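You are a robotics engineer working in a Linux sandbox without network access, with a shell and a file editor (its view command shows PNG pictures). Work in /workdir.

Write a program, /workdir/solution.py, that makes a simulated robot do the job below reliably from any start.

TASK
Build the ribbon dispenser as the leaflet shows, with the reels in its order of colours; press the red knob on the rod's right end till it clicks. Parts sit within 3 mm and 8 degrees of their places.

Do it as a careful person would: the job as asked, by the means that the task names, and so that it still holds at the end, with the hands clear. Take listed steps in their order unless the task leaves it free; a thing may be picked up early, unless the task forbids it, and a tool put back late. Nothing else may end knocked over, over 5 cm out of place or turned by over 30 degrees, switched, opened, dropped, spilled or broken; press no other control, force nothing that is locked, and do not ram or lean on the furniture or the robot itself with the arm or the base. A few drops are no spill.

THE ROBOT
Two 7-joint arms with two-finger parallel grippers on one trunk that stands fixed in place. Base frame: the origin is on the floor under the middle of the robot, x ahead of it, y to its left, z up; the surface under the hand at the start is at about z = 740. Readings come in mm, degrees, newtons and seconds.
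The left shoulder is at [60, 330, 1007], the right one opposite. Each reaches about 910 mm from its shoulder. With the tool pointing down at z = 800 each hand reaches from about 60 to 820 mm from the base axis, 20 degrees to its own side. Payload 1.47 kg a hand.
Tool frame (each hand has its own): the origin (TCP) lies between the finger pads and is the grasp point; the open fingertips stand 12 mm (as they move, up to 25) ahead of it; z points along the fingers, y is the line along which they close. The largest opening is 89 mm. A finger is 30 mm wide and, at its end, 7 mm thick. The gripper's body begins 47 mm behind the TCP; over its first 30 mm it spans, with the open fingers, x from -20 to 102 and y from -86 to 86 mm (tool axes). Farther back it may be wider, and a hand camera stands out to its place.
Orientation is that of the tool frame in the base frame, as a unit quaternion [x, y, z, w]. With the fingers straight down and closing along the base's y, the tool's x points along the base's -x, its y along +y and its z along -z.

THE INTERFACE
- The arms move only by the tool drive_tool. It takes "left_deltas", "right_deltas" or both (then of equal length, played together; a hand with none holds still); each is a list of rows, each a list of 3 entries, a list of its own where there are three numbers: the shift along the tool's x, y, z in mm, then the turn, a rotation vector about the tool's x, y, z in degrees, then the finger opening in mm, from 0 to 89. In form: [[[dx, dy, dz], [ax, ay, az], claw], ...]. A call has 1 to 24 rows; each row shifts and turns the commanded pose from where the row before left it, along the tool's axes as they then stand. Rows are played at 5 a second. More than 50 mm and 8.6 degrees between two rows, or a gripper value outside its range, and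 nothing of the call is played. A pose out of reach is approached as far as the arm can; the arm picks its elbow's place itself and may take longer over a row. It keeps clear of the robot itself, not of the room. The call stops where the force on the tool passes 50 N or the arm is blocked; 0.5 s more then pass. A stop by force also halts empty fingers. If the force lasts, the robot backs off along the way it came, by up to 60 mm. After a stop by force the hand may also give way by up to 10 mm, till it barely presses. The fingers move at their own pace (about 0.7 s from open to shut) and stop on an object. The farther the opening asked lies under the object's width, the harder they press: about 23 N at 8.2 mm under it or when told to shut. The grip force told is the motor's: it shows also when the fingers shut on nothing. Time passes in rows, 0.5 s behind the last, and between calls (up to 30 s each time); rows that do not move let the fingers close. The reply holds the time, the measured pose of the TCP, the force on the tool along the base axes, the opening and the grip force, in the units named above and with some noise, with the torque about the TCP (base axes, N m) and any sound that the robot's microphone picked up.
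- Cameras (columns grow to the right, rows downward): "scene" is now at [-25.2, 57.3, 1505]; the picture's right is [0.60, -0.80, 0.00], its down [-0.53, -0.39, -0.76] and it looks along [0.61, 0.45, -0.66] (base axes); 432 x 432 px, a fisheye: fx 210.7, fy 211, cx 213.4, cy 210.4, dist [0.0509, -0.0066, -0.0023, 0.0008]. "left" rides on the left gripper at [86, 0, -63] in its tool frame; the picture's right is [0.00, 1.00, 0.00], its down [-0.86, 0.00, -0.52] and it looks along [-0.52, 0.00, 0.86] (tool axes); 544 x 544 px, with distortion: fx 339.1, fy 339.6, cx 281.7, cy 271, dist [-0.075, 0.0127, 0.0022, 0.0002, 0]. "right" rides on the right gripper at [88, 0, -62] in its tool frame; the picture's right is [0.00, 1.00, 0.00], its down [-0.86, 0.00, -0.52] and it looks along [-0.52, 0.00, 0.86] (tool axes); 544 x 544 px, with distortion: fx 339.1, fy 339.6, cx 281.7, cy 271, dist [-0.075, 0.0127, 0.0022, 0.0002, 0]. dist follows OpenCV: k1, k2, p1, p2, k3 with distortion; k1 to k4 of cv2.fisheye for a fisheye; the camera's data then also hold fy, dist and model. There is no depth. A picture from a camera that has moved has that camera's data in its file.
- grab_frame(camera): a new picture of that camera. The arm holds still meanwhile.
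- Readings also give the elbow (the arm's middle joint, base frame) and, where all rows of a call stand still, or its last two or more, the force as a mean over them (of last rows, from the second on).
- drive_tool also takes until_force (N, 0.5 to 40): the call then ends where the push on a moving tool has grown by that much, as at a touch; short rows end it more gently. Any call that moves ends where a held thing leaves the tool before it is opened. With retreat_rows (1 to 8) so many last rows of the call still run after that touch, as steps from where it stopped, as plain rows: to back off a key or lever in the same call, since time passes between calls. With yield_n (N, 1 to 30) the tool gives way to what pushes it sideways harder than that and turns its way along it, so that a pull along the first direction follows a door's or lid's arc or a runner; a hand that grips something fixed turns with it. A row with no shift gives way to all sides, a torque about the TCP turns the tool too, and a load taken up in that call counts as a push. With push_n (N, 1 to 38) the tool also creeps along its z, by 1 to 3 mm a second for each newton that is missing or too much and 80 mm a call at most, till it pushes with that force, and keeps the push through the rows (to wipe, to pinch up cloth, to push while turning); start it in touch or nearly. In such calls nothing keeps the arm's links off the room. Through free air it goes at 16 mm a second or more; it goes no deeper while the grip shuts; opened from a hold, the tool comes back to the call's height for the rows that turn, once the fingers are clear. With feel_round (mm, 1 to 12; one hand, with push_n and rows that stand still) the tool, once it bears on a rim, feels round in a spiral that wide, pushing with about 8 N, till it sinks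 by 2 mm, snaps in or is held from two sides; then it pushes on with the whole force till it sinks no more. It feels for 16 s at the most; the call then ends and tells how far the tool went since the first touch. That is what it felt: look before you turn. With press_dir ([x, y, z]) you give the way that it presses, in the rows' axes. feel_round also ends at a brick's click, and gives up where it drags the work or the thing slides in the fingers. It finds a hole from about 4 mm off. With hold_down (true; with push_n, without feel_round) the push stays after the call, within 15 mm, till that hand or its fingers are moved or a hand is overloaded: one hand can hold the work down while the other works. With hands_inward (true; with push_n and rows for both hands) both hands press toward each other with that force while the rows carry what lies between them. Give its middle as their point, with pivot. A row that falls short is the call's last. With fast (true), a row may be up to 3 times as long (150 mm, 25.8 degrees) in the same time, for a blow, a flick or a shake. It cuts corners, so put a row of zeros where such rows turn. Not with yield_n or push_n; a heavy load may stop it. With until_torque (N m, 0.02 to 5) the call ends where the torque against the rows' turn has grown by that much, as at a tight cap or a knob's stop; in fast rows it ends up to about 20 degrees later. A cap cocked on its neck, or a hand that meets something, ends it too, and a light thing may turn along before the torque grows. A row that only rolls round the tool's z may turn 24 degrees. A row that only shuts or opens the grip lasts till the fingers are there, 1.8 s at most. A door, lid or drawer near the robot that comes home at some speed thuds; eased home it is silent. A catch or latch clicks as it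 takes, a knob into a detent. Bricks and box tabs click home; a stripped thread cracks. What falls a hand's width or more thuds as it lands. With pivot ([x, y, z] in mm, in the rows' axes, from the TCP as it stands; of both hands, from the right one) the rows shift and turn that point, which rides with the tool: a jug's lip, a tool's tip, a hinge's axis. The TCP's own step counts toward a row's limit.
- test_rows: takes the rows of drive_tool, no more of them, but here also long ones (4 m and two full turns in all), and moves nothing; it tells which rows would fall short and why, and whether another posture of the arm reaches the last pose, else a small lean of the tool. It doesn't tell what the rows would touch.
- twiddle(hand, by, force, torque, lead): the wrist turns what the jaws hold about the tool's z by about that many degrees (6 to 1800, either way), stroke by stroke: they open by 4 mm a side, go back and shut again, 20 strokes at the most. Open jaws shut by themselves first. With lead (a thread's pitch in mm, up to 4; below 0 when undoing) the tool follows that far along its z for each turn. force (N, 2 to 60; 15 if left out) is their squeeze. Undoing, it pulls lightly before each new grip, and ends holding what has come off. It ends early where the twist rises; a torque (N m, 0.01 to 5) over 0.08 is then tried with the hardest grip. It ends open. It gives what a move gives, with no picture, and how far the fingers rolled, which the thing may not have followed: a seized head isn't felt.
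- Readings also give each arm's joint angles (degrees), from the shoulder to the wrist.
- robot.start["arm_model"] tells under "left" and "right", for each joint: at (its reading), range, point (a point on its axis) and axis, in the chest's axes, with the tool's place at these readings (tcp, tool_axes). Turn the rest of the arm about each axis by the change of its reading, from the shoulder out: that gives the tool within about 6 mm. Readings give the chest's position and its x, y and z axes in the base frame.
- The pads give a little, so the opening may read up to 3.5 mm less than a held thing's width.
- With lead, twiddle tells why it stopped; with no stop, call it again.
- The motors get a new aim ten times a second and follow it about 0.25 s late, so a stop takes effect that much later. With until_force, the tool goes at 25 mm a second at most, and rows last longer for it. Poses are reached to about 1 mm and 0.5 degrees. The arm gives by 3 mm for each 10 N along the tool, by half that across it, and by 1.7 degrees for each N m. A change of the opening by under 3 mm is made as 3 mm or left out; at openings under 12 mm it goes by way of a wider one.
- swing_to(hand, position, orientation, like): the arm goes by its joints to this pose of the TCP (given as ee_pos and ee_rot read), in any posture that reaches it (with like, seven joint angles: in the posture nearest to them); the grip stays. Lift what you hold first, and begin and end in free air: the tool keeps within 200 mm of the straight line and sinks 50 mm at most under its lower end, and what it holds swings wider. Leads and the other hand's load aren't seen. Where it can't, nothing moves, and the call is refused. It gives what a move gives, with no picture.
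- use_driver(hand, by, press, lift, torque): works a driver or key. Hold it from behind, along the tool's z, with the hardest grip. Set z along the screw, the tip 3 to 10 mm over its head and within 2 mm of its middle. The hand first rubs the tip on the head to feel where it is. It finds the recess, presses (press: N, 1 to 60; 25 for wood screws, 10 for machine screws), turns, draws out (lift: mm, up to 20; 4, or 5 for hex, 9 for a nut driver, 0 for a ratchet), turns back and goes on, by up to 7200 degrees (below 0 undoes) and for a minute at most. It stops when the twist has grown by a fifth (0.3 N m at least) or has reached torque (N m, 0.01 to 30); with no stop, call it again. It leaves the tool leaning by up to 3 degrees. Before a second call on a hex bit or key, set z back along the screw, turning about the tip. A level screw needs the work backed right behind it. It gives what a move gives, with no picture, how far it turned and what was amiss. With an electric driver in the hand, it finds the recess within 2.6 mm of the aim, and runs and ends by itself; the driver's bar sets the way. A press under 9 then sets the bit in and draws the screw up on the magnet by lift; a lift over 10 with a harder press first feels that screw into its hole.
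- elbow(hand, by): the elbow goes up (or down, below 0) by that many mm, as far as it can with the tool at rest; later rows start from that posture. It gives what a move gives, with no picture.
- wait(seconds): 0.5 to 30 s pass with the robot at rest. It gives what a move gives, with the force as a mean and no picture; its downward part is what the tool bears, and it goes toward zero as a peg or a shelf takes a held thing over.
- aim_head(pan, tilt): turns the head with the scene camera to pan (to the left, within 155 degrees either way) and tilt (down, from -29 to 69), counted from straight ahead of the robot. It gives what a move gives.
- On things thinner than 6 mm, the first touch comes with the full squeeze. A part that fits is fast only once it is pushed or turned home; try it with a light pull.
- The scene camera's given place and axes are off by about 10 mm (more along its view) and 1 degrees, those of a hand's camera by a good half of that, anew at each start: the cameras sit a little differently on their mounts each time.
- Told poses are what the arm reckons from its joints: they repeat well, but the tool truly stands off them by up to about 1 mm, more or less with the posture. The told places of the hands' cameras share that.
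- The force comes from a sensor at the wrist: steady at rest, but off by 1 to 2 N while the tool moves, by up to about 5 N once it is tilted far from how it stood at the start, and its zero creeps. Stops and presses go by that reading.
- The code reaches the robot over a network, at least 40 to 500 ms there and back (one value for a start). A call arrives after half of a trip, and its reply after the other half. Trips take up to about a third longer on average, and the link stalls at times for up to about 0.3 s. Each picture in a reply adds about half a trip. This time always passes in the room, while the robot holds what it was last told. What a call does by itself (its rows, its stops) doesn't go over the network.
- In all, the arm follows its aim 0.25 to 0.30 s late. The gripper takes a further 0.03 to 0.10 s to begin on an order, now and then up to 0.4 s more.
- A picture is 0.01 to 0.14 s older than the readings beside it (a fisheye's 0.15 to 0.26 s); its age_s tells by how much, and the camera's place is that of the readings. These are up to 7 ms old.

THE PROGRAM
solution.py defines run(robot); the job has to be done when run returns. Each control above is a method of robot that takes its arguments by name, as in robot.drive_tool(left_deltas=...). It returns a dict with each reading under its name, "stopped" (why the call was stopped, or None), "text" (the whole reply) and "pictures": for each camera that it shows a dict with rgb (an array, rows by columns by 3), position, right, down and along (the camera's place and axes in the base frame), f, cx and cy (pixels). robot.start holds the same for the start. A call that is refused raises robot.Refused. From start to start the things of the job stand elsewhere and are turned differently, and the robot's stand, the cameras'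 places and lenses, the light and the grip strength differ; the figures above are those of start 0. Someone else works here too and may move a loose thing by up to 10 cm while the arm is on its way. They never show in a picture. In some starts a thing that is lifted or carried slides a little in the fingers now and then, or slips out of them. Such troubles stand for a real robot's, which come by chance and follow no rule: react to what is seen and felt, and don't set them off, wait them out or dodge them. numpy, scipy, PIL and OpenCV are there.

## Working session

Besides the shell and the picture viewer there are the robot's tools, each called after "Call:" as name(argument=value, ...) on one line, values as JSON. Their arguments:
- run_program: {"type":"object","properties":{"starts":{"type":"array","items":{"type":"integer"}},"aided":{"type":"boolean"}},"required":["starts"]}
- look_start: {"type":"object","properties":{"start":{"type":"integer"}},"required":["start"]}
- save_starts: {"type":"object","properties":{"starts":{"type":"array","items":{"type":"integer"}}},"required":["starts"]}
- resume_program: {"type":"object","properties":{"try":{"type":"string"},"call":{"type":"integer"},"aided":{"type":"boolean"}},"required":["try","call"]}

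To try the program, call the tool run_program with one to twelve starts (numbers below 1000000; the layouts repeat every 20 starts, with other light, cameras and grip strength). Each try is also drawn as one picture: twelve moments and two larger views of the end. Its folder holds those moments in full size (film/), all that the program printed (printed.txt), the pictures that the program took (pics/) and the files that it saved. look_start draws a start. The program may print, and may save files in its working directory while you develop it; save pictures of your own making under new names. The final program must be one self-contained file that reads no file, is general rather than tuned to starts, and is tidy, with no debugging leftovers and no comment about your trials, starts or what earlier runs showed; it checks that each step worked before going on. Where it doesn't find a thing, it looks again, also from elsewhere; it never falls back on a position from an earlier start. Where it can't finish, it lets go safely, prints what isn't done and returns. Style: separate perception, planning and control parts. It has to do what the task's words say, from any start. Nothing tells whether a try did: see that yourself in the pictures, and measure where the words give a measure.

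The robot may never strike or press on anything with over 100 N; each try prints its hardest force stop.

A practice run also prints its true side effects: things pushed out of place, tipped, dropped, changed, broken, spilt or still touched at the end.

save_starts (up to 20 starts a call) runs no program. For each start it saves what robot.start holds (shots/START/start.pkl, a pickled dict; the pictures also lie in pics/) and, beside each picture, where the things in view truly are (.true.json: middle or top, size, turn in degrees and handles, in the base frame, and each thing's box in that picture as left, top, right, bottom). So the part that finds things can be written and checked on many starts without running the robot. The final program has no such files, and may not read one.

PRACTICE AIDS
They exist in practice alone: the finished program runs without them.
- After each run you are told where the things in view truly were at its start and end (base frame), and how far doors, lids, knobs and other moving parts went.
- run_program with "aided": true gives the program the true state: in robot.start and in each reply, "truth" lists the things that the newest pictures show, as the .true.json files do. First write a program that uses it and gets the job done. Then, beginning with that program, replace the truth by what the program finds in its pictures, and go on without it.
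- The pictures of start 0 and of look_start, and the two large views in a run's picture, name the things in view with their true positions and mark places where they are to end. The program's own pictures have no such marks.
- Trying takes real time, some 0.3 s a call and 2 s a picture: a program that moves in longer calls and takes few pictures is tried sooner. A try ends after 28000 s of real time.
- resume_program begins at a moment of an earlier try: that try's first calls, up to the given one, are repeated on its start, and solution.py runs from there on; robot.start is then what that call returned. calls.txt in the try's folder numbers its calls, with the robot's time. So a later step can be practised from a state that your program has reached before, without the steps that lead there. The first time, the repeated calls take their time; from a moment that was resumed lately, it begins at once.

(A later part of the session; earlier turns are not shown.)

```bash
cd /workdir && cat src/d_scene.py
```

```text
# ---------------------------------------------------------------------------
# Perception, second half: finding the things and keeping track of them
# ---------------------------------------------------------------------------

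CELL = 2.0                      # the mesh of maps of the table
LEAFLET_SLOPE = 60.0
ON_TABLE = (20, 20, 0, 0, 0, 10)
IN_SEAT = {"reel": (2, 0.7, 0.4, 0, 1.5, 2), "divider": (0.5, 0.5, 0.3, 0.5, 1.5, 1),
           "cheek": (0.5, 0.5, 0.3, 0.5, 1.5, 1), "rod": (5, 0.7, 0.5, 0, 0.4, 0.5),
           "knob": (2, 1, 0.5, 0, 2, 4), "bar": (5, 0.7, 0.5, 0, 0.4, 0.5)}
HALF_TURN = turn(z=180)


def is_brown(colour):
    hue, saturation, brightness = np.moveaxis(colour, -1, 0)
    return ((hue < 27) | (hue > 350)) & (saturation > 0.25) & (saturation < 0.75) & (brightness < 0.46)


def is_pale(colour):
    return (colour[..., 1] < 0.25) & (colour[..., 2] > 0.3)


def is_vivid(colour):
    return (colour[..., 1] > 0.66) & (colour[..., 2] > 0.18)


def has_hue(colour, hue):
    """Wood is near to orange and yellow in hue, so these have to be the more saturated."""
    least = 0.7 if abs(wrap(hue - 30)) < 25 else 0.45
    near = 10 if abs(wrap(hue - 25)) < 40 else 22
    return (np.abs(wrap(colour[..., 0] - hue)) < near) & (colour[..., 1] > least) & (colour[..., 2] > 0.12)


FEATURES = {
    "edges": edge_field,
    "brown": lambda image: is_brown(hsv(image))[..., None],
    "white": lambda image: is_pale(hsv(image))[..., None] - 0.5,
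    "parts": lambda image: (is_vivid(hsv(image)) | is_pale(hsv(image)))[..., None],
}


def patch(x0, x1, y0, y1, weight):
    """Rows of x, y and value, which fill a rectangle and sum to the weight."""
    points = Box([x0, y0, 0], [x1, y1, 0]).lattice(1.0)
    points[:, 2] = weight / len(points)
    return points


def surround(x, y, weight, width=14.0):
    return np.vstack([patch(-x, x, y, y + width, weight * 0.35), patch(-x, x, -y - width, -y, weight * 0.35),
                      patch(x, x + width, -y, y, weight * 0.15), patch(-x - width, -x, -y, y, weight * 0.15)])


def stencil(kind, seats):
    """How a board or holder with parts at these places looks from above: layers of height, feature and rows."""
    shape = SHAPES[kind]
    x, y, _ = shape.hull.high
    if kind == "board":
        top = shape.points[:, 2] == BOARD_TOP
        layers = [(BOARD_TOP, "edges", np.hstack([shape.points[top, :2], shape.tangents[top, :2] * 2 / top.sum()]))]
    else:
        layers = [(8.0, "brown", np.vstack([patch(-x, x, -y, y, 1), surround(x + 4, y + 4, -1)]))]
    spots = [(carry(pose, SHAPES[part].middle * [1, 0, 1]), SHAPES[part].hull.high)
             for part, pose in seats if part not in ("rod", "bar")]
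    if spots:
        rows = [patch(at[0] - size[0], at[0] + size[0], at[1] - size[1] * 0.7, at[1] + size[1] * 0.7, 1 / len(spots))
                for at, size in spots]
        layers.append((spots[0][0][2] + 5, "parts", np.vstack(rows + [surround(x + 10, y + 20, -1)])))
    return layers


LEAFLET_STENCIL = [(0.0, "white", np.vstack([patch(-208, 208, 1, 11, 1), patch(-208, 208, -13, -1, -1),
                                             patch(-232, -214, 1, 11, -0.1), patch(214, 232, 1, 11, -0.1)]))]


def scan(views, table, layers, yaws, count, apart_by=30.0):
    """The best places on the table for a stencil, as pairs of score and pose."""
    x, y = np.meshgrid(np.arange(130, 930, CELL), np.arange(-560, 900, CELL))
    reach = int(max(np.linalg.norm(rows[:, :2], axis=1).max() for _, _, rows in layers) / CELL) + 2
    maps = []
    for height, feature, _ in layers:
        grid = np.dstack([x, y, np.full(x.shape, table + height)])
        flats = [view.flatten(grid) for view in views]
        mean = sum(FEATURES[feature](image) * seen[..., None] for image, seen in flats)
        mean = mean / np.maximum(sum(seen * 1.0 for _, seen in flats), 1)[..., None]
        maps.append(np.pad(mean.astype(np.float32), ((reach, reach), (reach, reach), (0, 0))))
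    best, best_yaw = np.full(x.shape, -np.inf), np.zeros(x.shape)
    for yaw in yaws:
        spin, score = turn(z=yaw)[:2, :2].T, 0.0
        for (_, feature, rows), seen in zip(layers, maps):
            values = rows[:, 2:]
            if feature == "edges":
                values = -doubled(unit(values @ spin)) * np.linalg.norm(values, axis=1, keepdims=True)
            cells = np.round(rows[:, :2] @ spin / CELL).astype(int) + reach
            template = np.zeros((2 * reach + 1, 2 * reach + 1, values.shape[1]), np.float32)
            np.add.at(template, (cells[:, 1], cells[:, 0]), values)
            score = score + cv2.matchTemplate(seen, template, cv2.TM_CCORR)
        best_yaw[score > best] = yaw
        best = np.maximum(best, score)
    found = []
    for _ in range(count):
        cell = np.unravel_index(best.argmax(), best.shape)
        found.append((best[cell], shift(x[cell], y[cell]) @ turn(z=best_yaw[cell])))
        best[np.hypot(x - x[cell], y - y[cell]) < apart_by] = -np.inf
    return found


class Scene:
    """What the robot knows of its cameras, the table and the things on it."""

    def __init__(self):
        self.mounts = {hand: Link(CAMERA_MOUNT, (8, 8, 10, 0.6, 0.6, 0.6)) for hand in HANDS}
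        self.lenses = {hand: Lens() for hand in HANDS}
        self.fingers = [Thing("fingers", hand, np.eye(4), (0.05, 0.05, 0.2, 0, 0, 0)) for hand in HANDS]
        self.table = Thing("table", None, shift(z=740.0), (0, 0, 8, 0, 0, 0))
        self.things, self.leaflets = [], []

    @property
    def height(self):
        return self.table.pose()[2, 3]

    def all_of(self, *kinds):
        return [thing for thing in self.things if thing.kind in kinds]

    def the(self, kind):
        return next(iter(self.all_of(kind)), None)

    def load(self, carrier):
        return [thing for thing in self.things if thing.parent is carrier]

    def settle(self, views, things, reaches=((5, 3), (2, 2)), also=()):
        """Fits the things to the views and tells for each how well it agrees with them."""
        slack = [link for view in views for chain in view.tools.values() for link in chain[1:]]
        for stage in reaches:
            traces = traces_of(views, things, self.things)
            fit(traces, [thing.link for thing in things] + slack + list(also), stage)
        return {thing: agreement([trace for trace in traces if trace.thing is thing]) for thing in things}

    def best_views(self, views, thing, count):
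        """The views that show most of a thing, near ones first."""
        def worth(view):
            points = carry(thing.pose(view.tools), thing.shape.core)
            return view.shows(points).mean() ** 3 / np.linalg.norm(points[0] - view.eye)

        return sorted(views, key=worth, reverse=True)[:count]

    def core_colours(self, views, thing):
        others = [other for other in self.things if other is not thing]
        found = [np.zeros((0, 3))]
        for view in views:
            points = carry(thing.pose(view.tools), thing.shape.core)
            seen = view.shows(points, others)
            if seen.any():
                found.append(view.colours(points[seen]))
        return np.vstack(found)

    # The cameras

    def sight_cameras(self, views):
        """Finds roughly how each camera sits on its hand, from the open fingers."""
        for fingers in self.fingers:
            own, mount = [view for view in views if view.hand == fingers.parent], self.mounts[fingers.parent]
            sweep(traces_of(own[:2], [fingers], []), mount, (21, 21, 28, 0, 0, 0), (1.5, 1.5, 2.5, 1, 1, 1))
            fit(traces_of(own, [fingers], []), [mount], (5, 4, 3, 2))

    def calibrate(self, views):
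        """Fits cameras, table and things to all views at once."""
        cameras = [*self.mounts.values(), *self.lenses.values(), self.table.link]
        self.settle(views, self.things + self.fingers, ((8, 6, 5, 4), (4, 4, 3, 3)), cameras)
        self.tell_ends(views)
        sharp = [thing for thing in self.things if thing.kind not in SEATS]
        holders = [holder.link for holder in self.all_of(*SEATS)]
        return self.settle(views, sharp + self.fingers, ((3, 3, 2, 2, 2),), cameras + holders)

    # The board and the holders

    def find(self, views, kind):
        """Finds the board or a holder, with what it carries. Tells whether it is there."""
        carrier = self.the(kind)
        new = carrier is None
        if new:
            carrier = Thing(kind, self.table, np.eye(4), ON_TABLE)
            self.things += [carrier] + [Thing(kinds[0], carrier, pose, IN_SEAT[kinds[0]])
                                        for kinds, pose in SEATS.get(kind, [])]
        load, before = self.load(carrier), carrier.link
        layers = stencil(kind, [(part.kind, part.link.mean) for part in load])
        yaws = np.arange(0, 180 if new and kind != "board" else 360, 4.0)
        tries = []
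        for score, pose in scan(views, self.height, layers, yaws, 3):
            if score < 0.3 or tries and score < 0.7 * tries[0][2]:
                break
            for flip in (np.eye(4), shift(y=2 * SLOT_Y) @ HALF_TURN) if kind == "board" else (np.eye(4),):
                carrier.put(self.table, pose @ flip, ON_TABLE)
                tries.append((self.home_in(self.best_views(views, carrier, 3), carrier), carrier.link, score))
        share, carrier.link, _ = max(tries, key=lambda entry: entry[0] + entry[2], default=(0, before, 0))
        if share < 0.25:
            carrier.link = before
            if new:
                self.things = [thing for thing in self.things if thing not in [carrier] + load]
            return False
        if new:
            self.tell_parts(self.best_views(views, carrier, 4), carrier)
        return True

    def home_in(self, views, carrier, span=9.0):
        """Brings a roughly known carrier and its load on to the edges. Tells the agreement."""
        shares = []
        group = [carrier] + self.load(carrier)
        sweep(traces_of(views, group, self.things), carrier.link, (span, span, 0, 0, 0, 4), (1.5, 1.5, 1, 1, 1, 1))
        for view in views:
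            start = carrier.link.pose
            traces = traces_of([view], group, self.things)
            fit(traces, [carrier.link], (6, 4, 3, 2))
            shares.append((agreement(traces), carrier.link.pose))
            carrier.link.pose = start
        share, carrier.link.pose = max(shares, key=lambda entry: entry[0])
        return share

    def tell_parts(self, views, holder):
        """Finds out by their colours which kind of part each seat holds, and where the cheeks' arms are."""
        def share(part, test):
            return test(self.core_colours(views, part)).sum()

        for part in self.load(holder):
            if part.kind == "divider" and share(part, is_vivid) > share(part, is_pale):
                part.kind, part.shape = "cheek", SHAPES["cheek"]
                self.choose_way(part, lambda: share(part, is_vivid))
            elif part.kind == "bar":
                self.choose_way(holder, lambda: share(part, is_pale))

    @staticmethod
    def choose_way(thing, merit):
        """Turns a thing round if that has more merit."""
        links = [Link(pose, thing.link.spread) for pose in (thing.link.pose, thing.link.pose @ HALF_TURN)]
        merits = []
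        for thing.link in links:
            merits.append(merit())
        thing.link = links[int(np.argmax(merits))]

    def tell_ends(self, views):
        """Finds out at which end the rod has its head, and as far as can be seen the knob its bore."""
        rod, knob = self.the("rod"), self.the("knob")

        def merit(part):
            sweep(traces_of(views, [part], self.things), part.link, (12, 0, 0, 0, 0, 0), (1, 1, 1, 1, 1, 1))
            return self.settle(views, [part])[part]

        self.choose_way(rod, lambda: merit(rod))
        self.choose_way(knob, lambda: merit(knob))

    def shows_bore(self, view, knob):
        """Whether the knob's face that is turned to the camera has the bore in it."""
        pose = knob.pose(view.tools)
        x = KNOB_HALF * np.sign(carry(inverse(pose), view.eye)[0])
        middle = view.colours(carry(pose, np.vstack([circle(x, radius)[::6] for radius in (1.5, 3, 4.5)])))[:, 2]
        rim = view.colours(carry(pose, circle(x, 6.7)[::6]))[:, 2]
        return np.percentile(middle, 20) / np.median(rim) < 0.8

    def learn_colours(self, views):
        for part in self.all_of("reel", "cheek", "knob"):
            colours = self.core_colours(views, part)
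            hues = colours[is_vivid(colours), 0]
            if len(hues):
                part.colour = hues[np.abs(wrap(hues[:200, None] - hues[:200])).sum(axis=1).argmin()]

    # Keeping track

    def confirms(self, views, part, share):
        """Whether a fitted part has both the edges and the colour that it should have."""
        colours = self.core_colours(views, part)
        if len(colours) > 20 and part.colour is not None and has_hue(colours, part.colour).mean() < 0.25:
            return False
        if len(colours) > 20 and part.kind in ("divider", "bar") and (colours[:, 1] < 0.33).mean() < 0.4:
            return False
        return share > 0.4

    def follow(self, views, carrier):
        """Fits a carrier and its load anew, if they are still near where they were. Tells whether they are."""
        group = [carrier] + self.load(carrier)
        before = [thing.link.pose for thing in group]
        for span in (0.0, 15.0):
            carrier.put(self.table, before[0], ON_TABLE)
            if span:
                self.home_in(views, carrier, span)
            fit(traces_of(views, group, self.things), [carrier.link], (6, 4))
            self.settle(views, group, ((3, 2, 2),))
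            if agreement(traces_of(views, group, self.things)) > 0.45:
                return True
            for thing, pose in zip(group, before):
                thing.link.pose = pose
        return False

    def sees(self, views, part):
        return self.confirms(views, part, agreement(traces_of(views, [part], self.things)))

    def gauge(self, views, part):
        """Measures how a part sits between the fingers, where it may have slid. Tells whether that worked."""
        before = part.link.pose
        loose = part.link.spread > 1.5
        for span in (3.0, 12.0):
            part.put(part.parent, before, part.link.spread)
            spans, steps = loose * np.array([span] * 3 + [span * 1.5] * 3), np.array([1.0] * 3 + [1.5] * 3)
            if part.shape.hull.high[0] > 50:
                spans[3:], steps[3:] = spans[3:] / 3, steps[3:] / 3
            sweep(traces_of(views, [part], self.things), part.link, spans, steps * (1 if span < 5 else 1.5))
            part.link.mean = part.link.pose
            share = self.settle(views, [part], ((4, 3), (2, 2)))[part]
            if self.confirms(views, part, share - (0.15 if span < 5 else 0)):
                return True
        part.link.pose = before
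        return False

    def bare(self, views):
        """A test that tells of points on the table whether some view shows bare wood there."""
        def test(points):
            wood = np.zeros(len(points), bool)
            for view in views:
                hue, saturation, brightness = view.colours(points).T
                wood |= (view.shows(points) & (np.abs(hue - 33) < 8) & (np.abs(saturation - 0.48) < 0.17)
                         & (brightness > 0.25))
            return wood

        return test

    # The leaflets

    def find_leaflets(self, views):
        """Finds the sheets that lean at the back by their lower edges."""
        found = scan(views, self.height, LEAFLET_STENCIL, np.arange(-120, -59, 1.0), 2, apart_by=400.0)
        self.leaflets = [self.table.pose() @ pose @ turn(x=LEAFLET_SLOPE) for score, pose in found if score > 0.06]

    def read_order(self, views):
        """The reels from left to right, as a leaflet's last panel shows them from above; None if none is read."""
        reels = self.all_of("reel")
        x, y = np.meshgrid(np.arange(65.0, 215.0), np.arange(20.0, 85.0))
        readings = []
        for leaflet, view in itertools.product(self.leaflets, views):
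            image, seen = view.flatten(carry(leaflet, np.dstack([x, y, np.zeros(x.shape)])))
            spots = []
            for reel in reels:
                cover = cv2.blur((has_hue(hsv(image), reel.colour) & seen) * 1.0, (9, 25))
                best = cover >= cover.max() - 0.05
                spots.append((np.median(x[best]), cover.max()))
            places, covers = np.array(spots).T
            gaps = np.diff(np.sort(places))
            if covers.min() > 0.5 and np.ptp(gaps) < 0.4 * gaps.mean():
                readings.append((covers.min(), np.argsort(places)))
        return [reels[i] for i in max(readings, key=lambda entry: entry[0])[1]] if readings else None
```

```bash
cd /workdir && cat src/e_planning.py src/f_control.py
```

```text
# ---------------------------------------------------------------------------
# Planning: grasps, vantages, routes, and a site for the board
# ---------------------------------------------------------------------------

OPEN = 89.0
SHOULDER = {"left": np.array([60.0, 330.0, 1007.0]), "right": np.array([60.0, -330.0, 1007.0])}
SIDE = {"left": 1.0, "right": -1.0}
OTHER = {"left": "right", "right": "left"}
UPPER_ARM, FOREARM = 298.0, 354.0
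FINGERS_DOWN = turn(y=180)
FACING = -90.0                  # the board's yaw when its front is turned to the robot


def pointing(yaw, lean=0.0):
    """The tool pointing down, its camera on the side opposite to the yaw; a lean lifts the camera."""
    return turn(z=yaw) @ turn(y=lean) @ FINGERS_DOWN


def looking_at(point, distance, yaw, pitch):
    """The tool's pose for its camera to look at a point, toward the yaw and pitched from straight down."""
    tool = pointing(yaw, 31.1 - pitch)
    camera = tool @ CAMERA_MOUNT
    return shift(*(np.asarray(point) - distance * camera[:3, 2] - camera[:3, 3])) @ tool


def raised(pose, height):
    return shift(z=height) @ pose


def backed(tool, distance):
    return tool @ shift(z=-distance)


def heading(tool):
    _, _, z, w = Rotation.from_matrix(tool[:3, :3] @ FINGERS_DOWN[:3, :3]).as_quat()
    return wrap(2 * np.degrees(np.arctan2(z, w)))


def bearing(hand, tool):
    offset = tool[:3, 3] - SHOULDER[hand]
    return np.degrees(np.arctan2(offset[1], offset[0]))


def winding(hand, tool):
    """About how far the last joint is turned from one of its stops; the other is at 360."""
    return (SIDE[hand] * (heading(tool) - bearing(hand, tool))) % 360.0


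def wrist(hand, tool):
    flange = carry(tool, [0, 0, -247])
    inward = SHOULDER[hand] - flange
    return flange + 76 * unit(inward - (inward @ tool[:3, 2]) * tool[:3, 2])


def forearm(hand, tool):
    """A box about the forearm, with the elbow held high."""
    end = wrist(hand, tool)
    span = min(np.linalg.norm(end - SHOULDER[hand]), UPPER_ARM + FOREARM - 1)
    along = unit(end - SHOULDER[hand])
    run = (span ** 2 + UPPER_ARM ** 2 - FOREARM ** 2) / (2 * span)
    elbow = SHOULDER[hand] + run * along + np.sqrt(max(UPPER_ARM ** 2 - run ** 2, 0)) * unit(UP - along[2] * along)
    return Box([-52, -52, -50], [52, 52, FOREARM], frame(end, UP, elbow - end))


def strain(hand, tool):
    """A cost for poses near the end of the arm's reach or of the last joint's travel."""
    stretch = np.linalg.norm(wrist(hand, tool) - SHOULDER[hand])
    return (max(stretch - 595, 0) / 10) ** 2 + (max(abs(winding(hand, tool) - 180) - 135, 0) / 7) ** 2


def track(hand, start, wound, goals, step=40.0):
    """The poses, one for each row, that lead through the goals. The tool turns the way that its last joint allows."""
    poses = []
    for goal in goals:
        rewound = winding(hand, goal)
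        if abs(wrap(rewound - wound)) < 20:
            rewound = wound + wrap(rewound - wound)
        yaw, spin = heading(start), SIDE[hand] * (rewound - wound) + bearing(hand, goal) - bearing(hand, start)
        first = turn(z=-yaw) @ shift(*-start[:3, 3]) @ start
        last = turn(z=-yaw - spin) @ shift(*-goal[:3, 3]) @ goal
        move = goal[:3, 3] - start[:3, 3]
        count = int(np.ceil(max(np.linalg.norm(move) / step, (abs(spin) + apart(first, last)[1]) / 8, 1)))
        for share in np.arange(1, count + 1) / count:
            poses.append(shift(*(start[:3, 3] + share * move)) @ turn(z=yaw + spin * share) @ blend(first, last, share))
        poses.append(poses[-1])
        start, wound = goal, rewound
    return poses


@functools.lru_cache(maxsize=64)
def hand_skin(opening):
    return np.vstack([box.skin(5.0 if i < 4 else 14.0) for i, box in enumerate(hand_boxes(opening))])


class Grip:
    """How a kind of thing is held: the opening before, its width, the opening after, the tool's poses on it,
    the turns of the thing that make no difference, and how it may slide in the fingers."""

    def __init__(self, opening, width, release, holds, ways, play):
        self.opening, self.width, self.release = opening, width, release
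        self.holds, self.ways, self.play = holds, ways, play


def rolls(angles, flips=(0,)):
    return [(abs(angle) / 15, turn(z=flip) @ turn(x=angle)) for flip in flips for angle in angles]


def holds(point, past, width, yaws, leans):
    """Poses of the tool whose fingertips go past a point by some distance, each with a cost."""
    return [(abs(lean) / 12, backed(shift(*point) @ pointing(yaw, lean), fingertip(width) - past))
            for yaw in yaws for lean in leans]


PLATE_PLAY = (0.15, 3, 3, 5, 0.4, 0.4)
GRIPS = {
    "board": Grip(58, 44, 58, holds((0, SLOT_Y, 15), 0, 44, (0,), (0,)), rolls((0,)), (3, 0.2, 1, 0.5, 3, 0.5)),
    "cheek": Grip(24, 6, 18, holds((0, 0, 42), 12, 6, (-90, 90), (0, 12, 24, -12, -24)), rolls((0,)), PLATE_PLAY),
    "divider": Grip(24, 6, 18, holds((0, 0, 42), 12, 6, (-90,), (0, 12, 24, -12, -24)), rolls((0,), (0, 180)),
                    PLATE_PLAY),
    "reel": Grip(70, 56, 66, holds((0, 0, 0), 7, 56, (0,), (0, 10, 20, -10)), rolls((0, 10, -10), (0, 180)),
                 (3, 0.2, 3, 0, 5, 0.7)),
    "rod": Grip(36, 22, 36, holds((ROD_NECK - 1.5 - FINGER_HALF, 0, 0), 9, 22, (0,), (0,)), rolls((0, 15, -15, 30, -30)),
                (3, 1.2, 5, 0, 3, 0.7)),
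    "knob": Grip(29, 22, 36, holds((1.5 + FINGER_HALF - KNOB_HALF, 0, 0), 6, 22, (180,), (0,)),
                 rolls((0, 7, -7, 15, -15)), (3, 0.2, 3, 0, 5, 1)),
    "bar": Grip(22, 8, 13, holds((0, 0, 0), 4, 8, (0,), (0,)), rolls((0, 15, -15), (0, 180)), (3, 0.2, 3, 0, 3, 0.5)),
}
GRIPS["board"].holds += holds((0, SLOT_Y, 15), 0, 44, (180,), (0,))
BAR_WAYS = [(0.0, turn(x=35) @ turn(z=flip)) for flip in (0, 180)]      # the hand leans away from the reels


def places():
    """Where the parts belong on the board: the slots and the bays from left to right, then rod, knob and bar."""
    return ([shift(PITCH * (i - 2.5), SLOT_Y, SLOT_FLOOR) for i in range(6)],
            [shift(PITCH * (i - 2), SLOT_Y, AXLE_Z) for i in range(5)],
            shift(-CHEEK_FACE - ROD_NECK, SLOT_Y, AXLE_Z), shift(CHEEK_FACE + KNOB_HALF + 1, SLOT_Y, AXLE_Z),
            shift(0, BAR_Y, BAR_Z))


SLOTS, BAYS, ROD_PLACE, KNOB_PLACE, BAR_PLACE = places()


class Planner:
    """Chooses poses and ways that keep clear of what the scene holds. The stance tells how the hands stand."""

    def __init__(self, scene, stance):
        self.scene, self.stance = scene, stance

    def held_by(self, hand):
        return next((thing for thing in self.scene.things if thing.parent == hand), None)

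    def fixtures(self, without=()):
        """Boxes about the table, the leaflets and all that is not in a hand."""
        boxes = [Box([-2000, -2000, -50], [2000, 2000, 0], self.scene.table.pose())]
        boxes += [Box([-214, -50, -90], [214, 310, 2], pose) for pose in self.scene.leaflets]
        for thing in self.scene.things:
            if thing not in without and not thing.in_hand():
                boxes += [box.at(thing.pose()) for box in thing.shape.boxes]
        return boxes

    def arm_boxes(self, hand):
        tool, held = self.stance.aim[hand], self.held_by(hand)
        boxes = [box.at(tool, 6.0) for box in hand_boxes(self.stance.width(hand))] + [forearm(hand, tool)]
        return boxes + ([box.at(tool @ held.link.pose) for box in held.shape.boxes] if held else [])

    def body(self, opening, held=None):
        """Points on a hand and on what it holds, in the tool frame."""
        points = hand_skin(round(opening))
        return np.vstack([points, carry(held.link.pose, held.shape.skin)]) if held else points

    @staticmethod
    def gaps(hand, tool, body, boxes):
        """How far a hand at this pose, with its forearm, stays from each box; far counts as 40."""
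        points = np.vstack([carry(tool, body), forearm(hand, tool).centreline()])
        radii = np.r_[np.zeros(len(body)), np.full(len(points) - len(body), 55.0)]
        gaps = np.full(len(boxes), 40.0)
        rough = points[::12]
        for i, box in enumerate(boxes):
            if box.gap(rough).min() < 130:
                gaps[i] = min((box.gap(points) - radii).min(), 40.0)
        return gaps

    def cost(self, hand, tool, opening, boxes, wish=8.0):
        gap = self.gaps(hand, tool, self.body(opening), boxes).min()
        return strain(hand, tool) + 8 * (max(wish - gap, 0) / wish) ** 2 + (40 - 5 * gap if gap < 0.3 else 0)

    def best_way(self, hand, pose, ways, hold, opening, without):
        """The cost, and the turn of the thing at this pose, with which a hold on it suits the hand best."""
        boxes = self.fixtures(without)
        options = []
        for price, way in ways:
            tool = pose @ way @ hold
            options.append((price + self.cost(hand, tool, opening, boxes)
                            + 0.5 * self.cost(hand, raised(tool, 60), opening, boxes), way))
        return min(options, key=lambda option: option[0])

    def place_way(self, hand, part, place, hold):
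        grip = GRIPS[part.kind]
        ways, without = grip.ways, [part]
        if part.kind == "bar":
            ways, without = BAR_WAYS, [part] + self.scene.all_of("reel")
        return self.best_way(hand, self.scene.the("board").pose() @ place, ways, hold, grip.release, without)

    def grasp(self, hand, part, place):
        """The cost, the turn of the part and the hold on it that suit both taking and placing it."""
        grip = GRIPS[part.kind]
        options = []
        for price, hold in grip.holds:
            cost, way = self.best_way(hand, part.pose(), grip.ways, hold, grip.opening, [part])
            options.append((price + cost + self.place_way(hand, part, place, hold)[0], way, hold))
        return min(options, key=lambda option: option[0])

    def route(self, hand, goal, opening):
        """The poses of a clear way to the goal, and by how much it falls short of being clear."""
        start, wound = self.stance.aim[hand], self.stance.wound(hand)
        body = self.body(max(opening, self.stance.width(hand)), self.held_by(hand))
        fixtures, arm = self.fixtures(), self.arm_boxes(OTHER[hand])
        boxes = fixtures + arm
        wanted = np.minimum(np.minimum(self.gaps(hand, start, body, boxes), 10.0) - 1, np.r_[
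            self.gaps(hand, goal, body, fixtures) - 1, np.full(len(arm), 5.0)])
        if (self.gaps(hand, goal, body, boxes) < wanted).any():
            return [], np.inf
        options = []
        for vias in self.detours(hand, start, goal):
            poses = track(hand, start, wound, vias + [goal])
            short = 0.0
            for pose in poses:
                short = max(short, (wanted - self.gaps(hand, pose, body, boxes)).max())
                if options and short > min(option[1] for option in options):
                    break
            if short <= 0:
                return poses, 0.0
            options.append((poses, short))
        return min(options, key=lambda option: option[1])

    @staticmethod
    def detours(hand, start, goal):
        """Lists of poses to pass, the shortest ways first."""
        yield []
        top = max(start[2, 3], goal[2, 3])
        for rise, back, out in sorted(itertools.product((0, 18, 40, 75, 130), (0, 40, 90), (0, 90)), key=sum):
            over = [raised(pose, top + rise - pose[2, 3]) for pose in (start, goal)]
            aside = [shift(-back, SIDE[hand] * out) @ pose for pose in over] if back or out else []
            yield over[:1] + aside + over[1:]

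    def rest(self, hand):
        """A pose high at the hand's own side, with the last joint wound much as it is."""
        tool = shift(370, SIDE[hand] * 420, self.scene.height + 240)
        wound = np.clip(self.stance.wound(hand), 60, 300)
        return tool @ pointing(bearing(hand, tool) + SIDE[hand] * wound)

    def vantage(self, hand, sample, points, wishes):
        """The best pose for a hand to see the points, of wishes that give cost, distance, yaw and pitch."""
        boxes = self.fixtures() + self.arm_boxes(OTHER[hand])
        best = (np.inf, None)
        for price, *where in sorted(wishes):
            if price < best[0]:
                tool = looking_at(points.mean(axis=0), *where)
                price += self.cost(hand, tool, OPEN, boxes, wish=25.0)
            if price < best[0]:
                view = sample.moved({hand: tool, OTHER[hand]: self.stance.aim[OTHER[hand]]},
                                    {hand: OPEN, OTHER[hand]: self.stance.width(OTHER[hand])})
                price += 12 * (1 - view.shows(points, self.scene.things).mean())
                best = min(best, (price, tool), key=lambda option: option[0])
        return best[1]

    def site(self, bare):
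        """The pose on the table at which the board is best built on; its present one if that will do."""
        board = self.scene.the("board")
        here = board.pose()
        boxes = self.fixtures([board] + self.scene.load(board))[1:]
        leaflets = boxes[:len(self.scene.leaflets)]
        footprint = Box([-92, -45, 0], [92, 45, 0]).lattice(15.0)
        axle = shift(0, SLOT_Y, AXLE_Z + 14)

        def cost(pose):
            gap = min(box.gap(carry(pose, board.shape.skin)).min() for box in boxes)
            total = (max(18 - gap, 0) / 4) ** 2 + (100 if gap < 4 else 0) + (wrap(yaw_of(pose) - FACING) / 18) ** 2
            total += strain("right", pose @ SLOTS[0] @ shift(z=110) @ pointing(-90, 12))
            total += strain("left", pose @ BAYS[-1] @ shift(z=70) @ pointing(0, -5))
            for hand, x, yaw in (("left", -275, 0), ("left", -98, 0), ("right", 125, 180)):
                total += self.cost(hand, pose @ axle @ shift(x) @ pointing(yaw), 36, leaflets, wish=20.0)
            return total

        if cost(here) < 3:
            return here
        sites = [shift(x, y) @ shift(*here[:3, 3]) @ turn(z=FACING + yaw)
                 for x in range(-60, 61, 15) for y in range(-60, 61, 20) for yaw in range(-24, 25, 8)]
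        sites = [pose for pose in sites if min(box.gap(carry(pose, footprint)).min() for box in boxes) > 4]
        ranked = sorted(((cost(pose) + apart(pose, here)[0] / 60 + 1.5, pose) for pose in sites), key=lambda o: o[0])
        for price, pose in ranked:
            if price > cost(here):
                break
            spots = carry(pose, footprint)
            if (bare(spots) | (board.shape.hull.at(here).gap(spots) < 12)).mean() > 0.93:
                return pose
        return here


# ---------------------------------------------------------------------------
# Control: driving the arms
# ---------------------------------------------------------------------------

class Arms:
    """Drives the hands by poses in the base frame, and keeps count of what they were last told."""

    def __init__(self, robot):
        self.robot, self.reading = robot, robot.start
        self.aim = {hand: self.pose(hand) for hand in HANDS}
        self.claw = {hand: self.width(hand) for hand in HANDS}

    def pose(self, hand):
        pose = shift(*self.reading[hand + "_ee_pos"])
        pose[:3, :3] = Rotation.from_quat(self.reading[hand + "_ee_rot"]).as_matrix()
        return pose

    def width(self, hand):
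        return float(self.reading[hand + "_gripper_width"])

    def force(self, hand):
        return np.array(self.reading[hand + "_force"], float)

    def wound(self, hand):
        """The winding of the pose aimed at, on the side of the stops where the last joint is."""
        wound, joint = winding(hand, self.aim[hand]), self.reading[hand + "_joint angles"][6] + 180
        return wound + 360 * np.round((joint - wound) / 360)

    def heard(self, sound):
        return sound in self.reading["text"].lower()

    def play(self, hand, poses, **options):
        """Plays the poses as rows. Returns why the hand was stopped, or None."""
        for first in range(0, len(poses), 24):
            leg = [self.aim[hand]] + poses[first:first + 24]
            steps = [untwist(inverse(a) @ b) for a, b in zip(leg, leg[1:])]
            rows = [[step[:3].tolist(), step[3:].tolist(), float(self.claw[hand])] for step in steps]
            self.reading = self.robot.drive_tool(**{hand + "_deltas": rows}, **options)
            self.aim[hand] = leg[-1]
            if self.reading["stopped"]:
                passed = [blend(a, b, share) for a, b in zip(leg, leg[1:]) for share in np.linspace(0, 1, 21)]
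                self.aim[hand] = min(passed, key=lambda pose: sum(apart(pose, self.pose(hand))))
                break
        distance, angle = apart(self.aim[hand], self.pose(hand))
        if (distance > 3 or angle > 2) and (self.reading["stopped"] or np.linalg.norm(self.force(hand)) < 8):
            self.aim[hand] = self.pose(hand)
            return self.reading["stopped"] or "the pose is out of reach"
        return self.reading["stopped"]

    def glide(self, hand, goals, step=25.0, **options):
        """Goes straight through the goals."""
        return self.play(hand, track(hand, self.aim[hand], self.wound(hand), goals, step), **options)

    def feel(self, hand, goal, force=4.0, step=5.0):
        """Goes slowly toward the goal, till the hand meets something."""
        return self.glide(hand, [goal], step, until_force=force)

    def corrected(self, hand, goal):
        """The aim that brings the hand to the goal, given how it now stands off its aim."""
        return goal @ inverse(self.pose(hand)) @ self.aim[hand]

    def trim(self, hand, goal, back, within=0.3):
        """Brings the hand exactly to the goal, each time from the side that back points to."""
        for _ in range(4):
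            miss = goal[:3, 3] - self.pose(hand)[:3, 3]
            if np.linalg.norm(miss - (miss @ unit(back)) * unit(back)) < within and apart(goal, self.pose(hand))[1] < 0.4:
                return
            aim = self.corrected(hand, goal)
            if self.glide(hand, [shift(*back) @ aim, aim]):
                return

    def set_claw(self, hand, opening):
        self.claw[hand] = opening
        self.play(hand, [self.aim[hand]] * 2)

    def picture(self, hand):
        return self.robot.grab_frame(camera=hand)["pictures"][hand]
```

```bash
cd /workdir && cat solution.py && cat dev/lib.py dev/t6.py dev/mont.py && ls runs && ls runs/006_start1 runs/005_start1 | head -80
```

```text
"""Builds the ribbon dispenser with two arms.

Parts: geometry, models, perception, planning, control, and the job itself.
Lengths are in mm, angles in degrees, poses are 4 x 4 matrices in the base frame.
"""
import itertools

import cv2
import numpy as np
from scipy.spatial.transform import Rotation

# ---------------------------------------------------------------------------
# Geometry
# ---------------------------------------------------------------------------

UP = np.array([0.0, 0.0, 1.0])


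def shift(x=0.0, y=0.0, z=0.0):
    pose = np.eye(4)
    pose[:3, 3] = x, y, z
    return pose


def turn(x=0.0, y=0.0, z=0.0):
    """The turn by a rotation vector."""
    pose = np.eye(4)
    pose[:3, :3] = Rotation.from_rotvec([x, y, z], degrees=True).as_matrix()
    return pose


def twist(six):
    return shift(*six[:3]) @ turn(*six[3:6])


def untwist(pose):
    return np.r_[pose[:3, 3], Rotation.from_matrix(pose[:3, :3]).as_rotvec(degrees=True)]


def frame(origin, x, z):
    """The pose with this z axis and an x axis as near to the given one as can be."""
    z = unit(z)
    y = unit(np.cross(z, x))
    pose = shift(*origin)
    pose[:3, :3] = np.column_stack([np.cross(y, z), y, z])
    return pose


def inverse(pose):
    out = np.eye(4)
    out[:3, :3] = pose[:3, :3].T
    out[:3, 3] = -pose[:3, :3].T @ pose[:3, 3]
    return out


def carry(pose, points):
    return np.asarray(points, float) @ pose[:3, :3].T + pose[:3, 3]


def unit(vector):
    vector = np.asarray(vector, float)
    return vector / np.maximum(np.linalg.norm(vector, axis=-1, keepdims=True), 1e-12)


def wrap(angle):
    return (angle + 180.0) % 360.0 - 180.0


def yaw_of(pose):
    return float(np.degrees(np.arctan2(pose[1, 0], pose[0, 0])))


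def angle_between(a, b):
    return float(np.degrees(np.arccos(np.clip(unit(a) @ unit(b), -1.0, 1.0))))


def apart(a, b):
    """Distance and angle between two poses."""
    six = untwist(inverse(a) @ b)
    return float(np.linalg.norm(six[:3])), float(np.linalg.norm(six[3:]))


def blend(a, b, share):
    """The pose that lies this share of the way from a to b."""
    return a @ twist(share * untwist(inverse(a) @ b))

HANDS = ("left", "right")
SHOULDER = {"left": np.array([60.0, 330.0, 1007.0]), "right": np.array([60.0, -330.0, 1007.0])}
SIDE = {"left": 1.0, "right": -1.0}
OPEN = 89.0
FINGERS_DOWN = turn(y=180)
CAMERA_MOUNT = frame([86.5, 0.0, -62.8], [0, 1, 0], [-0.5165, 0.0, 0.8563])
def heading(tool):
    x, y, z, w = Rotation.from_matrix(tool[:3, :3] @ FINGERS_DOWN[:3, :3]).as_quat()
    return wrap(2 * np.degrees(np.arctan2(z, w)))
def bearing(hand, point):
    offset = point - SHOULDER[hand]
    return np.degrees(np.arctan2(offset[1], offset[0]))
def winding(hand, tool):
    return (SIDE[hand] * (heading(tool) - bearing(hand, tool[:3, 3]))) % 360.0
def looking_at(point, distance, yaw, pitch):
    tool = turn(z=yaw) @ turn(y=31.1 - pitch) @ FINGERS_DOWN
    camera = tool @ CAMERA_MOUNT
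    return shift(*(np.asarray(point) - distance * camera[:3, 2] - camera[:3, 3])) @ tool
class Arms:
    def __init__(s, robot):
        s.robot=robot; s.reading=robot.start; s.aim={h:s.pose(h) for h in HANDS}; s.opening={h:OPEN for h in HANDS}
    def pose(s,h):
        T=shift(*s.reading[h+'_ee_pos']); T[:3,:3]=Rotation.from_quat(s.reading[h+'_ee_rot']).as_matrix(); return T
    def wound(s,h):
        w=winding(h,s.aim[h]); j=s.reading[h+'_joint angles'][6]+180
        return w+360*np.round((j-w)/360)
    def track(s,h,goals,step=40,astep=8):
        a=s.aim[h]; w=s.wound(h); out=[]
        for b in goals:
            w2=winding(h,b)
            if abs(wrap(w2-w))<20: w2=w+wrap(w2-w)
            spin=SIDE[h]*(w2-w)+bearing(h,b[:3,3])-bearing(h,a[:3,3]); ya=heading(a)
            la=turn(z=-ya)@shift(*-a[:3,3])@a; lb=turn(z=-ya-spin)@shift(*-b[:3,3])@b
            n=max(1,int(np.ceil(max(np.linalg.norm(b[:3,3]-a[:3,3])/step,(abs(spin)+apart(la,lb)[1])/astep))))
            for i in range(1,n+1): f=i/n; out.append(shift(*(a[:3,3]*(1-f)+b[:3,3]*f))@turn(z=ya+spin*f)@blend(la,lb,f))
            a=b; w=w2
        return out
    def play(s,tracks,still=0,**kw):
        n=max(map(len,tracks.values()))+still; rows={}
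        for h,t in tracks.items():
            t=[s.aim[h]]+t; t=t+[t[-1]]*(n+1-len(t)); d=[untwist(inverse(a)@b) for a,b in zip(t,t[1:])]
            rows[h]=[[x[:3].tolist(),x[3:].tolist(),float(s.opening[h])] for x in d]; s.aim[h]=t[-1]
        for i in range(0,n,24):
            s.reading=s.robot.drive_tool(**{h+'_deltas':r[i:i+24] for h,r in rows.items()},**kw)
            if s.reading['stopped']: print('stopped',s.reading['stopped']); break
        for h in tracks:
            d,a=apart(s.aim[h],s.pose(h))
            if s.reading['stopped'] or d>3 or a>2: print('off',h,d,a); s.aim[h]=s.pose(h)
    def go(s,still=0,step=40,astep=8,opts={},**goals): s.play({h:s.track(h,g if isinstance(g,list) else [g],step,astep) for h,g in goals.items()},still,**opts)
    def pic(s,h,name):
        import pickle
        g=s.robot.grab_frame(camera=h)
        pickle.dump(dict(pic=g['pictures'][h],hand=h,truth=g.get('truth'),reply={k:v for k,v in s.reading.items() if k!='pictures'}),open(name+'.pkl','wb'))
def run(robot):
    A=Arms(robot)
    V=[(([520,230,740],440,12,17),([520,-120,740],440,-3,17)),
       (([680,260,740],440,15,30),([680,-60,740],400,0,30)),
       (([450,330,740],330,60,15),([450,20,740],320,-25,15)),
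       (([480,100,740],280,35,25),([450,-260,740],300,-70,15))]
    for i,(l,r) in enumerate(V):
        A.go(left=looking_at(*l),right=looking_at(*r),still=2)
        print(i,A.reading['t'],A.reading['left_joint angles'],A.reading['right_joint angles'],round(A.wound('left')-180),round(A.wound('right')-180))
        A.pic('left',f'l{i}'); A.pic('right',f'r{i}')
import sys,pickle,glob,time,os
for _f in sorted(glob.glob('/workdir/src/[a-y]_*.py')): exec(compile(open(_f).read(),_f,'exec'))
from PIL import Image
np.set_printoptions(precision=2,suppress=True,linewidth=200)
def toolpose(r,h):
    T=shift(*r[h+'_ee_pos']); T[:3,:3]=Rotation.from_quat(r[h+'_ee_rot']).as_matrix(); return T
def draw(v,traces,sc=2,rot=True):
    im=cv2.resize(v.rgb,None,fx=sc,fy=sc,interpolation=cv2.INTER_CUBIC)
    for t in traces:
        if t.view is v and len(t.points)>2:
            off,w=t.measure(2.5); _,uv,_=t.project()
            for p,o,c in zip(uv,off,w):
                cv2.circle(im,tuple(np.round((p+.5)*sc-.5).astype(int).tolist()),1 if sc>1.5 else 0,(0,255,0) if abs(o)<.8 and c>.3 else (255,0,255) if c>.3 else (0,160,255),-1)
    return np.ascontiguousarray(im[::-1,::-1]) if rot else im
def tile(ims,cols,out='/workdir/pics/a.png'):
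    h=max(i.shape[0] for i in ims); w=max(i.shape[1] for i in ims); W=np.zeros((h*((len(ims)+cols-1)//cols),w*cols,3),np.uint8)
    for k,i in enumerate(ims): W[k//cols*h:k//cols*h+i.shape[0],k%cols*w:k%cols*w+i.shape[1]]=i
    Image.fromarray(W).save(out)
def truth_of(s):
    T={}
    for f in sorted(glob.glob(f'/workdir/data/s{s}/[lr]?.pkl')):
        for t in pickle.load(open(f,'rb'))['truth']: T[(t['name'],round(t['centre'][0]),round(t['centre'][1]))]=t
    return list(T.values())
exec(open('/workdir/dev/lib.py').read())
def survey(s,names=('l0','r0','l1','r1','l2','r2','l3','r3')):
    S=Scene(); views=[]
    for n in names:
        d=pickle.load(open(f'data/s{s}/{n}.pkl','rb')); r=d['reply']; h=d['hand']
        views.append(View(d['pic'],h,S.mounts[h],S.lenses[h],{g:[Link(toolpose(r,g)),Link(np.eye(4),[.4]*3+[.1]*3)] for g in HANDS},{g:r[g+'_gripper_width'] for g in HANDS}))
    return S,views
NAME={'board':'dispenser board','reel':'ribbon reel','divider':'reel divider','cheek':'end cheek','rod':'reel rod','knob':'rod knob','bar':'guide bar'}
if __name__=='__main__':
  for s in map(int,sys.argv[1:]):
    t0=time.time(); S,views=survey(s); S.sight_cameras(views); ok=[S.find(views,k) for k in('board',*SEATS)]; t1=time.time()
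    sh=S.calibrate(views); t2=time.time(); S.learn_colours(views); S.find_leaflets(views); order=S.read_order(views); T=truth_of(s); E=[]
    for th in S.things:
        if th.kind in NAME:
            c=carry(th.pose(),th.shape.middle); d=min((np.array(t['centre'])-c for t in T if t['name']==NAME[th.kind]),key=np.linalg.norm,default=np.full(3,9.)); E.append(d)
    E=np.array(E); tb=[t for t in T if t['name']=='dispenser board'][0]; lf=[t for t in T if t['name']=='dispenser leaflet']
    print(s,all(ok),'t %.0f %.0f %.0f'%(t1-t0,t2-t1,time.time()-t2),'tab %.2f'%S.height,'mean',E.mean(0),'max',np.abs(E).max(0),'yaw %.1f'%wrap(yaw_of(S.the('board').pose())-tb['yaw']),'min',*['%s %.2f'%(k.kind,v) for k,v in sorted(sh.items(),key=lambda e:e[1])[:2]],[int(r.colour) for r in order] if order else None)
    print('    ',*[f'{a} {b}' for a,b in MARGIN],'knob',round(yaw_of(S.the('knob').pose()))); MARGIN.clear()
    if os.environ.get('V'):
      for h in HANDS: print(h,S.mounts[h].strayed(),S.lenses[h].error)
      for v in views: print(v.hand,v.tools[v.hand][1].strayed())
      print(E.T)
    pickle.dump((S.mounts,S.lenses),open(f'data/cal{s}.pkl','wb'))
  tr=traces_of(views,S.things+S.fingers,S.things); tile([draw(v,tr,1.0 if 0 else 1) for v in views],4)
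import sys,pickle,numpy as np
from PIL import Image
# usage: mont.py out cols scale rot files...
out,cols,sc,rot=sys.argv[1],int(sys.argv[2]),float(sys.argv[3]),int(sys.argv[4])
ims=[]
for f in sys.argv[5:]:
    if f.endswith('.pkl'):
        d=pickle.load(open(f,'rb')); d=d.get('pic',d); im=Image.fromarray(d['rgb'])
    else: im=Image.open(f).convert('RGB')
    if rot: im=im.rotate(rot)
    ims.append(im.resize((int(im.width*sc),int(im.height*sc)),Image.BICUBIC))
w=max(i.width for i in ims);h=max(i.height for i in ims)
W=Image.new('RGB',(w*cols,h*((len(ims)+cols-1)//cols)))
for i,im in enumerate(ims): W.paste(im,((i%cols)*w,(i//cols)*h))
W.save(out)
002_start0
003_start0
004_start3
005_start1
006_start1
007_start0
007_start1
007_start2
007_start3
007_start4
007_start5
007_start6
007_start7
007_start8
007_start9
008_start10
008_start11
008_start12
008_start13
008_start14
008_start15
008_start16
008_start17
008_start18
008_start19
runs/005_start1:
calls.txt
film
film.png
l0.pkl
l1.pkl
l2.pkl
l3.pkl
l4.pkl
l5.pkl
l6.pkl
l7.pkl
l8.pkl
pics
printed.txt
rb0.pkl
rb1.pkl
rb2.pkl
rb3.pkl
rb4.pkl
rb5.pkl
rb6.pkl
rb7.pkl
rb8.pkl
rk0.pkl
rk1.pkl
rk2.pkl
rk3.pkl
rk4.pkl
rk5.pkl
rp0.pkl
rp1.pkl
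rp2.pkl
rp3.pkl
rp4.pkl
solution.py

runs/006_start1:
calls.txt
film
film.png
g0_l.pkl
g0_r.pkl
g22_l.pkl
g22_r.pkl
g56_l.pkl
g56_r.pkl
g89_l.pkl
g89_r.pkl
p0_above.pkl
p0_after.pkl
p0_in.pkl
p0_l0.pkl
p0_l1.pkl
p0_l2.pkl
p0_open.pkl
p0_own.pkl
p0_shut.pkl
p1_above.pkl
p1_after.pkl
p1_in.pkl
p1_l0.pkl
p1_l1.pkl
p1_l2.pkl
p1_open.pkl
p1_own.pkl
p1_shut.pkl
pics
printed.txt
solution.py
```

View /workdir/start0/pics/000_scene.png

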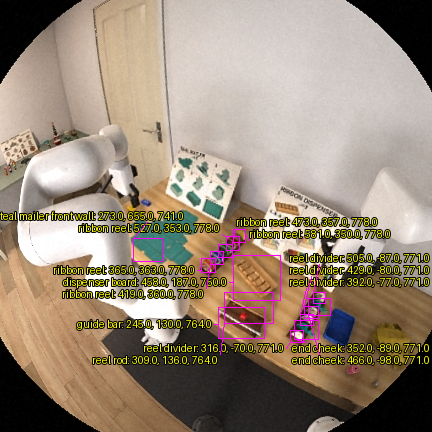

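```bash
cd /workdir && python3 dev/mont.py pics/a.png 3 1 180 data/s0/l0.pkl data/s0/r0.pkl data/s0/l1.pkl data/s0/r1.pkl data/s0/l3.pkl data/s0/r2.pkl; ls pics; cat runs/006_start1/printed.txt | head -60; tail -5 runs/006_start1/calls.txt
```

```text
a.png
b.png
c.png
scenes0.png
scenes1.png
over t 5.1 p [ 412.6 -140.8  899.5] err [ 0.17 -0.72 -0.5 ] [-0.02  0.32 -0.09] F [-0.2, -0.4, -0.1] M [0.06, -0.03, 0.0] w 21.6 0.0 []
down t 7.0 p [ 411.7 -140.3  796.3] err [-0.73 -0.22  0.3 ] [0.   0.   0.08] F [-0.1, -0.2, -0.1] M [0.03, -0.02, 0.0] w 21.6 0.0 []
grip t 8.4 p [ 411.7 -140.3  796.6] err [-0.73 -0.22  0.6 ] [ 0.01 -0.16  0.08] F [0.1, -0.1, 0.0] M [0.02, 0.02, 0.01] w 6.0 27.1 []
up t 10.0 p [ 412.2 -140.3  830.4] err [-0.23 -0.22  0.4 ] [ 0.01 -0.16  0.08] F [0.1, -0.5, -0.1] M [0.07, 0.01, 0.0] w 6.0 27.7 []
show t 14.2 p [449.6 -20.6 860.2] err [-0.4 -0.6  0.2] [ 0.23 -0.34 -0.  ] F [0.2, -0.4, -0.3] M [0.05, 0.02, 0.0] w 6.0 27.2 []
look t 23.2 p [449.9  51.7 905.8] err [-0.1   0.1  -0.35] [ 0.18  0.15 -0.05] F [-0.4, -0.1, -0.1] M [-0.02, -0.07, 0.07] w 88.8 0.0 []
look t 24.9 p [479.   30.4 917.7] err [-0.08  0.03  0.19] [ 0.11  0.07 -0.07] F [-0.2, -0.1, 0.5] M [0.01, -0.04, 0.02] w 88.8 0.1 []
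look t 27.5 p [422.1  42.4 920. ] err [10.43  7.67 -2.51] [-1.53  4.3   2.43] F [25.8, 5.5, -7.2] M [-0.46, 2.55, 0.41] w 88.8 0.0 []
above t 36.3 p [578.1  -5.7 811.9] err [ 0.41  0.32 -0.1 ] [-0.11 -0.02 -0.24] F [0.0, 0.3, 0.0] M [-0.04, -0.02, 0.0] w 6.0 27.3 []
stopped stopped in row 9 (right hand): the force on the tool changed by as much as was asked; the commanded pose now lies on the row's line, as far along as the tool got
in t 39.1 p [577.7  -6.1 796.2] err [0. 0. 0.] [0. 0. 0.] F [0.4, 0.2, 0.3] M [-0.04, 0.02, 0.0] w 6.0 26.9 []
, tilt: [15.1, 60.6]
stopped in row 9 (right hand): the force on the tool changed by as much as was asked; the commanded pose now lies on the row's line, as far along as the tool got
open t 40.4 p [577.7  -6.1 796.2] err [0. 0. 0.] [0. 0. 0.] F [0.3, 0.3, 0.1] M [-0.05, 0.05, 0.0] w 16.0 0.0 []
over t 44.9 p [ 374.9 -145.2  899.2] err [-0.1 -1.2 -0.8] [ 0.26 -0.23  0.32] F [0.5, -0.1, 0.0] M [0.02, 0.08, 0.01] w 22.0 0.1 []
down t 46.7 p [ 375.  -144.7  796.2] err [ 0.  -0.7  0.2] [0.08 0.09 0.16] F [0.4, 0.0, 0.5] M [0.01, 0.05, 0.01] w 22.0 0.1 []
grip t 48.2 p [ 374.7 -144.9  795.8] err [-0.3 -0.9 -0.2] [0.08 0.09 0.32] F [-0.5, 0.2, 0.4] M [-0.04, 0.06, 0.02] w 6.0 27.7 []
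up t 49.8 p [ 375.4 -144.6  830.7] err [ 0.4 -0.6  0.7] [0.16 0.01 0.32] F [0.4, -0.1, -0.1] M [0.01, 0.06, 0.01] w 6.0 27.6 []
show t 53.9 p [450.3 -20.  860.4] err [0.3 0.  0.4] [-0.    0.11  0.34] F [0.0, 0.1, 0.2] M [-0.01, 0.0, 0.01] w 6.0 27.4 []
look t 56.2 p [450.5  51.7 906.1] err [ 0.5   0.1  -0.05] [ 0.18 -0.1   0.21] F [-0.8, -0.3, -0.2] M [0.02, -0.1, 0.09] w 88.8 0.2 []
look t 57.8 p [479.8  30.9 917.6] err [0.72 0.53 0.09] [ 0.07 -0.08 -0.03] F [-0.1, -0.1, 0.1] M [0.0, -0.02, 0.03] w 88.8 0.1 []
look t 60.4 p [422.3  42.1 920.6] err [10.63  7.37 -1.91] [-1.33  4.32  2.24] F [26.8, 5.9, -8.0] M [-0.5, 2.66, 0.39] w 88.8 0.0 []
above t 65.1 p [557.5  52.9 812.9] err [-0.   0.3  0.9] [ 0.15 -0.21  0.11] F [0.1, 0.0, -0.1] M [0.01, 0.01, 0.0] w 6.0 27.8 []
stopped stopped in row 9 (right hand): the force on the tool changed by as much as was asked; the commanded pose now lies on the row's line, as far along as the tool got
in t 67.7 p [557.9  52.5 798.7] err [0. 0. 0.] [0. 0. 0.] F [0.3, 0.2, 0.3] M [-0.06, 0.02, 0.0] w 6.0 27.5 []
, tilt: [15.1, 60.6]
stopped in row 9 (right hand): the force on the tool changed by as much as was asked; the commanded pose now lies on the row's line, as far along as the tool got
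open t 68.9 p [557.9  52.5 798.7] err [0. 0. 0.] [0. 0. 0.] F [0.1, 0.1, -0.1] M [-0.01, 0.02, 0.0] w 16.0 0.1 []
w t 82.5 p [450.5 -99.8 900.2] err [0.5 0.2 0.2] [0.24 0.08 0.32] F [0.1, 0.2, 0.2] M [-0.03, 0.01, 0.0] w 0.0 22.5 []
w t 83.9 p [450.5 -99.8 900.2] err [0.5 0.2 0.2] [0.24 0.08 0.32] F [0.0, 0.2, 0.1] M [-0.03, 0.0, 0.0] w 22.0 0.0 []
w t 85.5 p [450.5 -99.8 900.2] err [0.5 0.2 0.2] [0.24 0.08 0.32] F [0.3, 0.1, 0.0] M [-0.01, 0.04, 0.0] w 56.0 0.1 []
w t 86.9 p [450.5 -99.8 900.2] err [0.5 0.2 0.2] [0.24 0.08 0.32] F [0.2, 0.0, 0.1] M [0.0, 0.03, 0.0] w 88.8 0.1 []
64 85.6 s grab_frame
65 85.8 s grab_frame
66 86.9 s drive_tool
67 87.0 s grab_frame
68 87.2 s grab_frame
```

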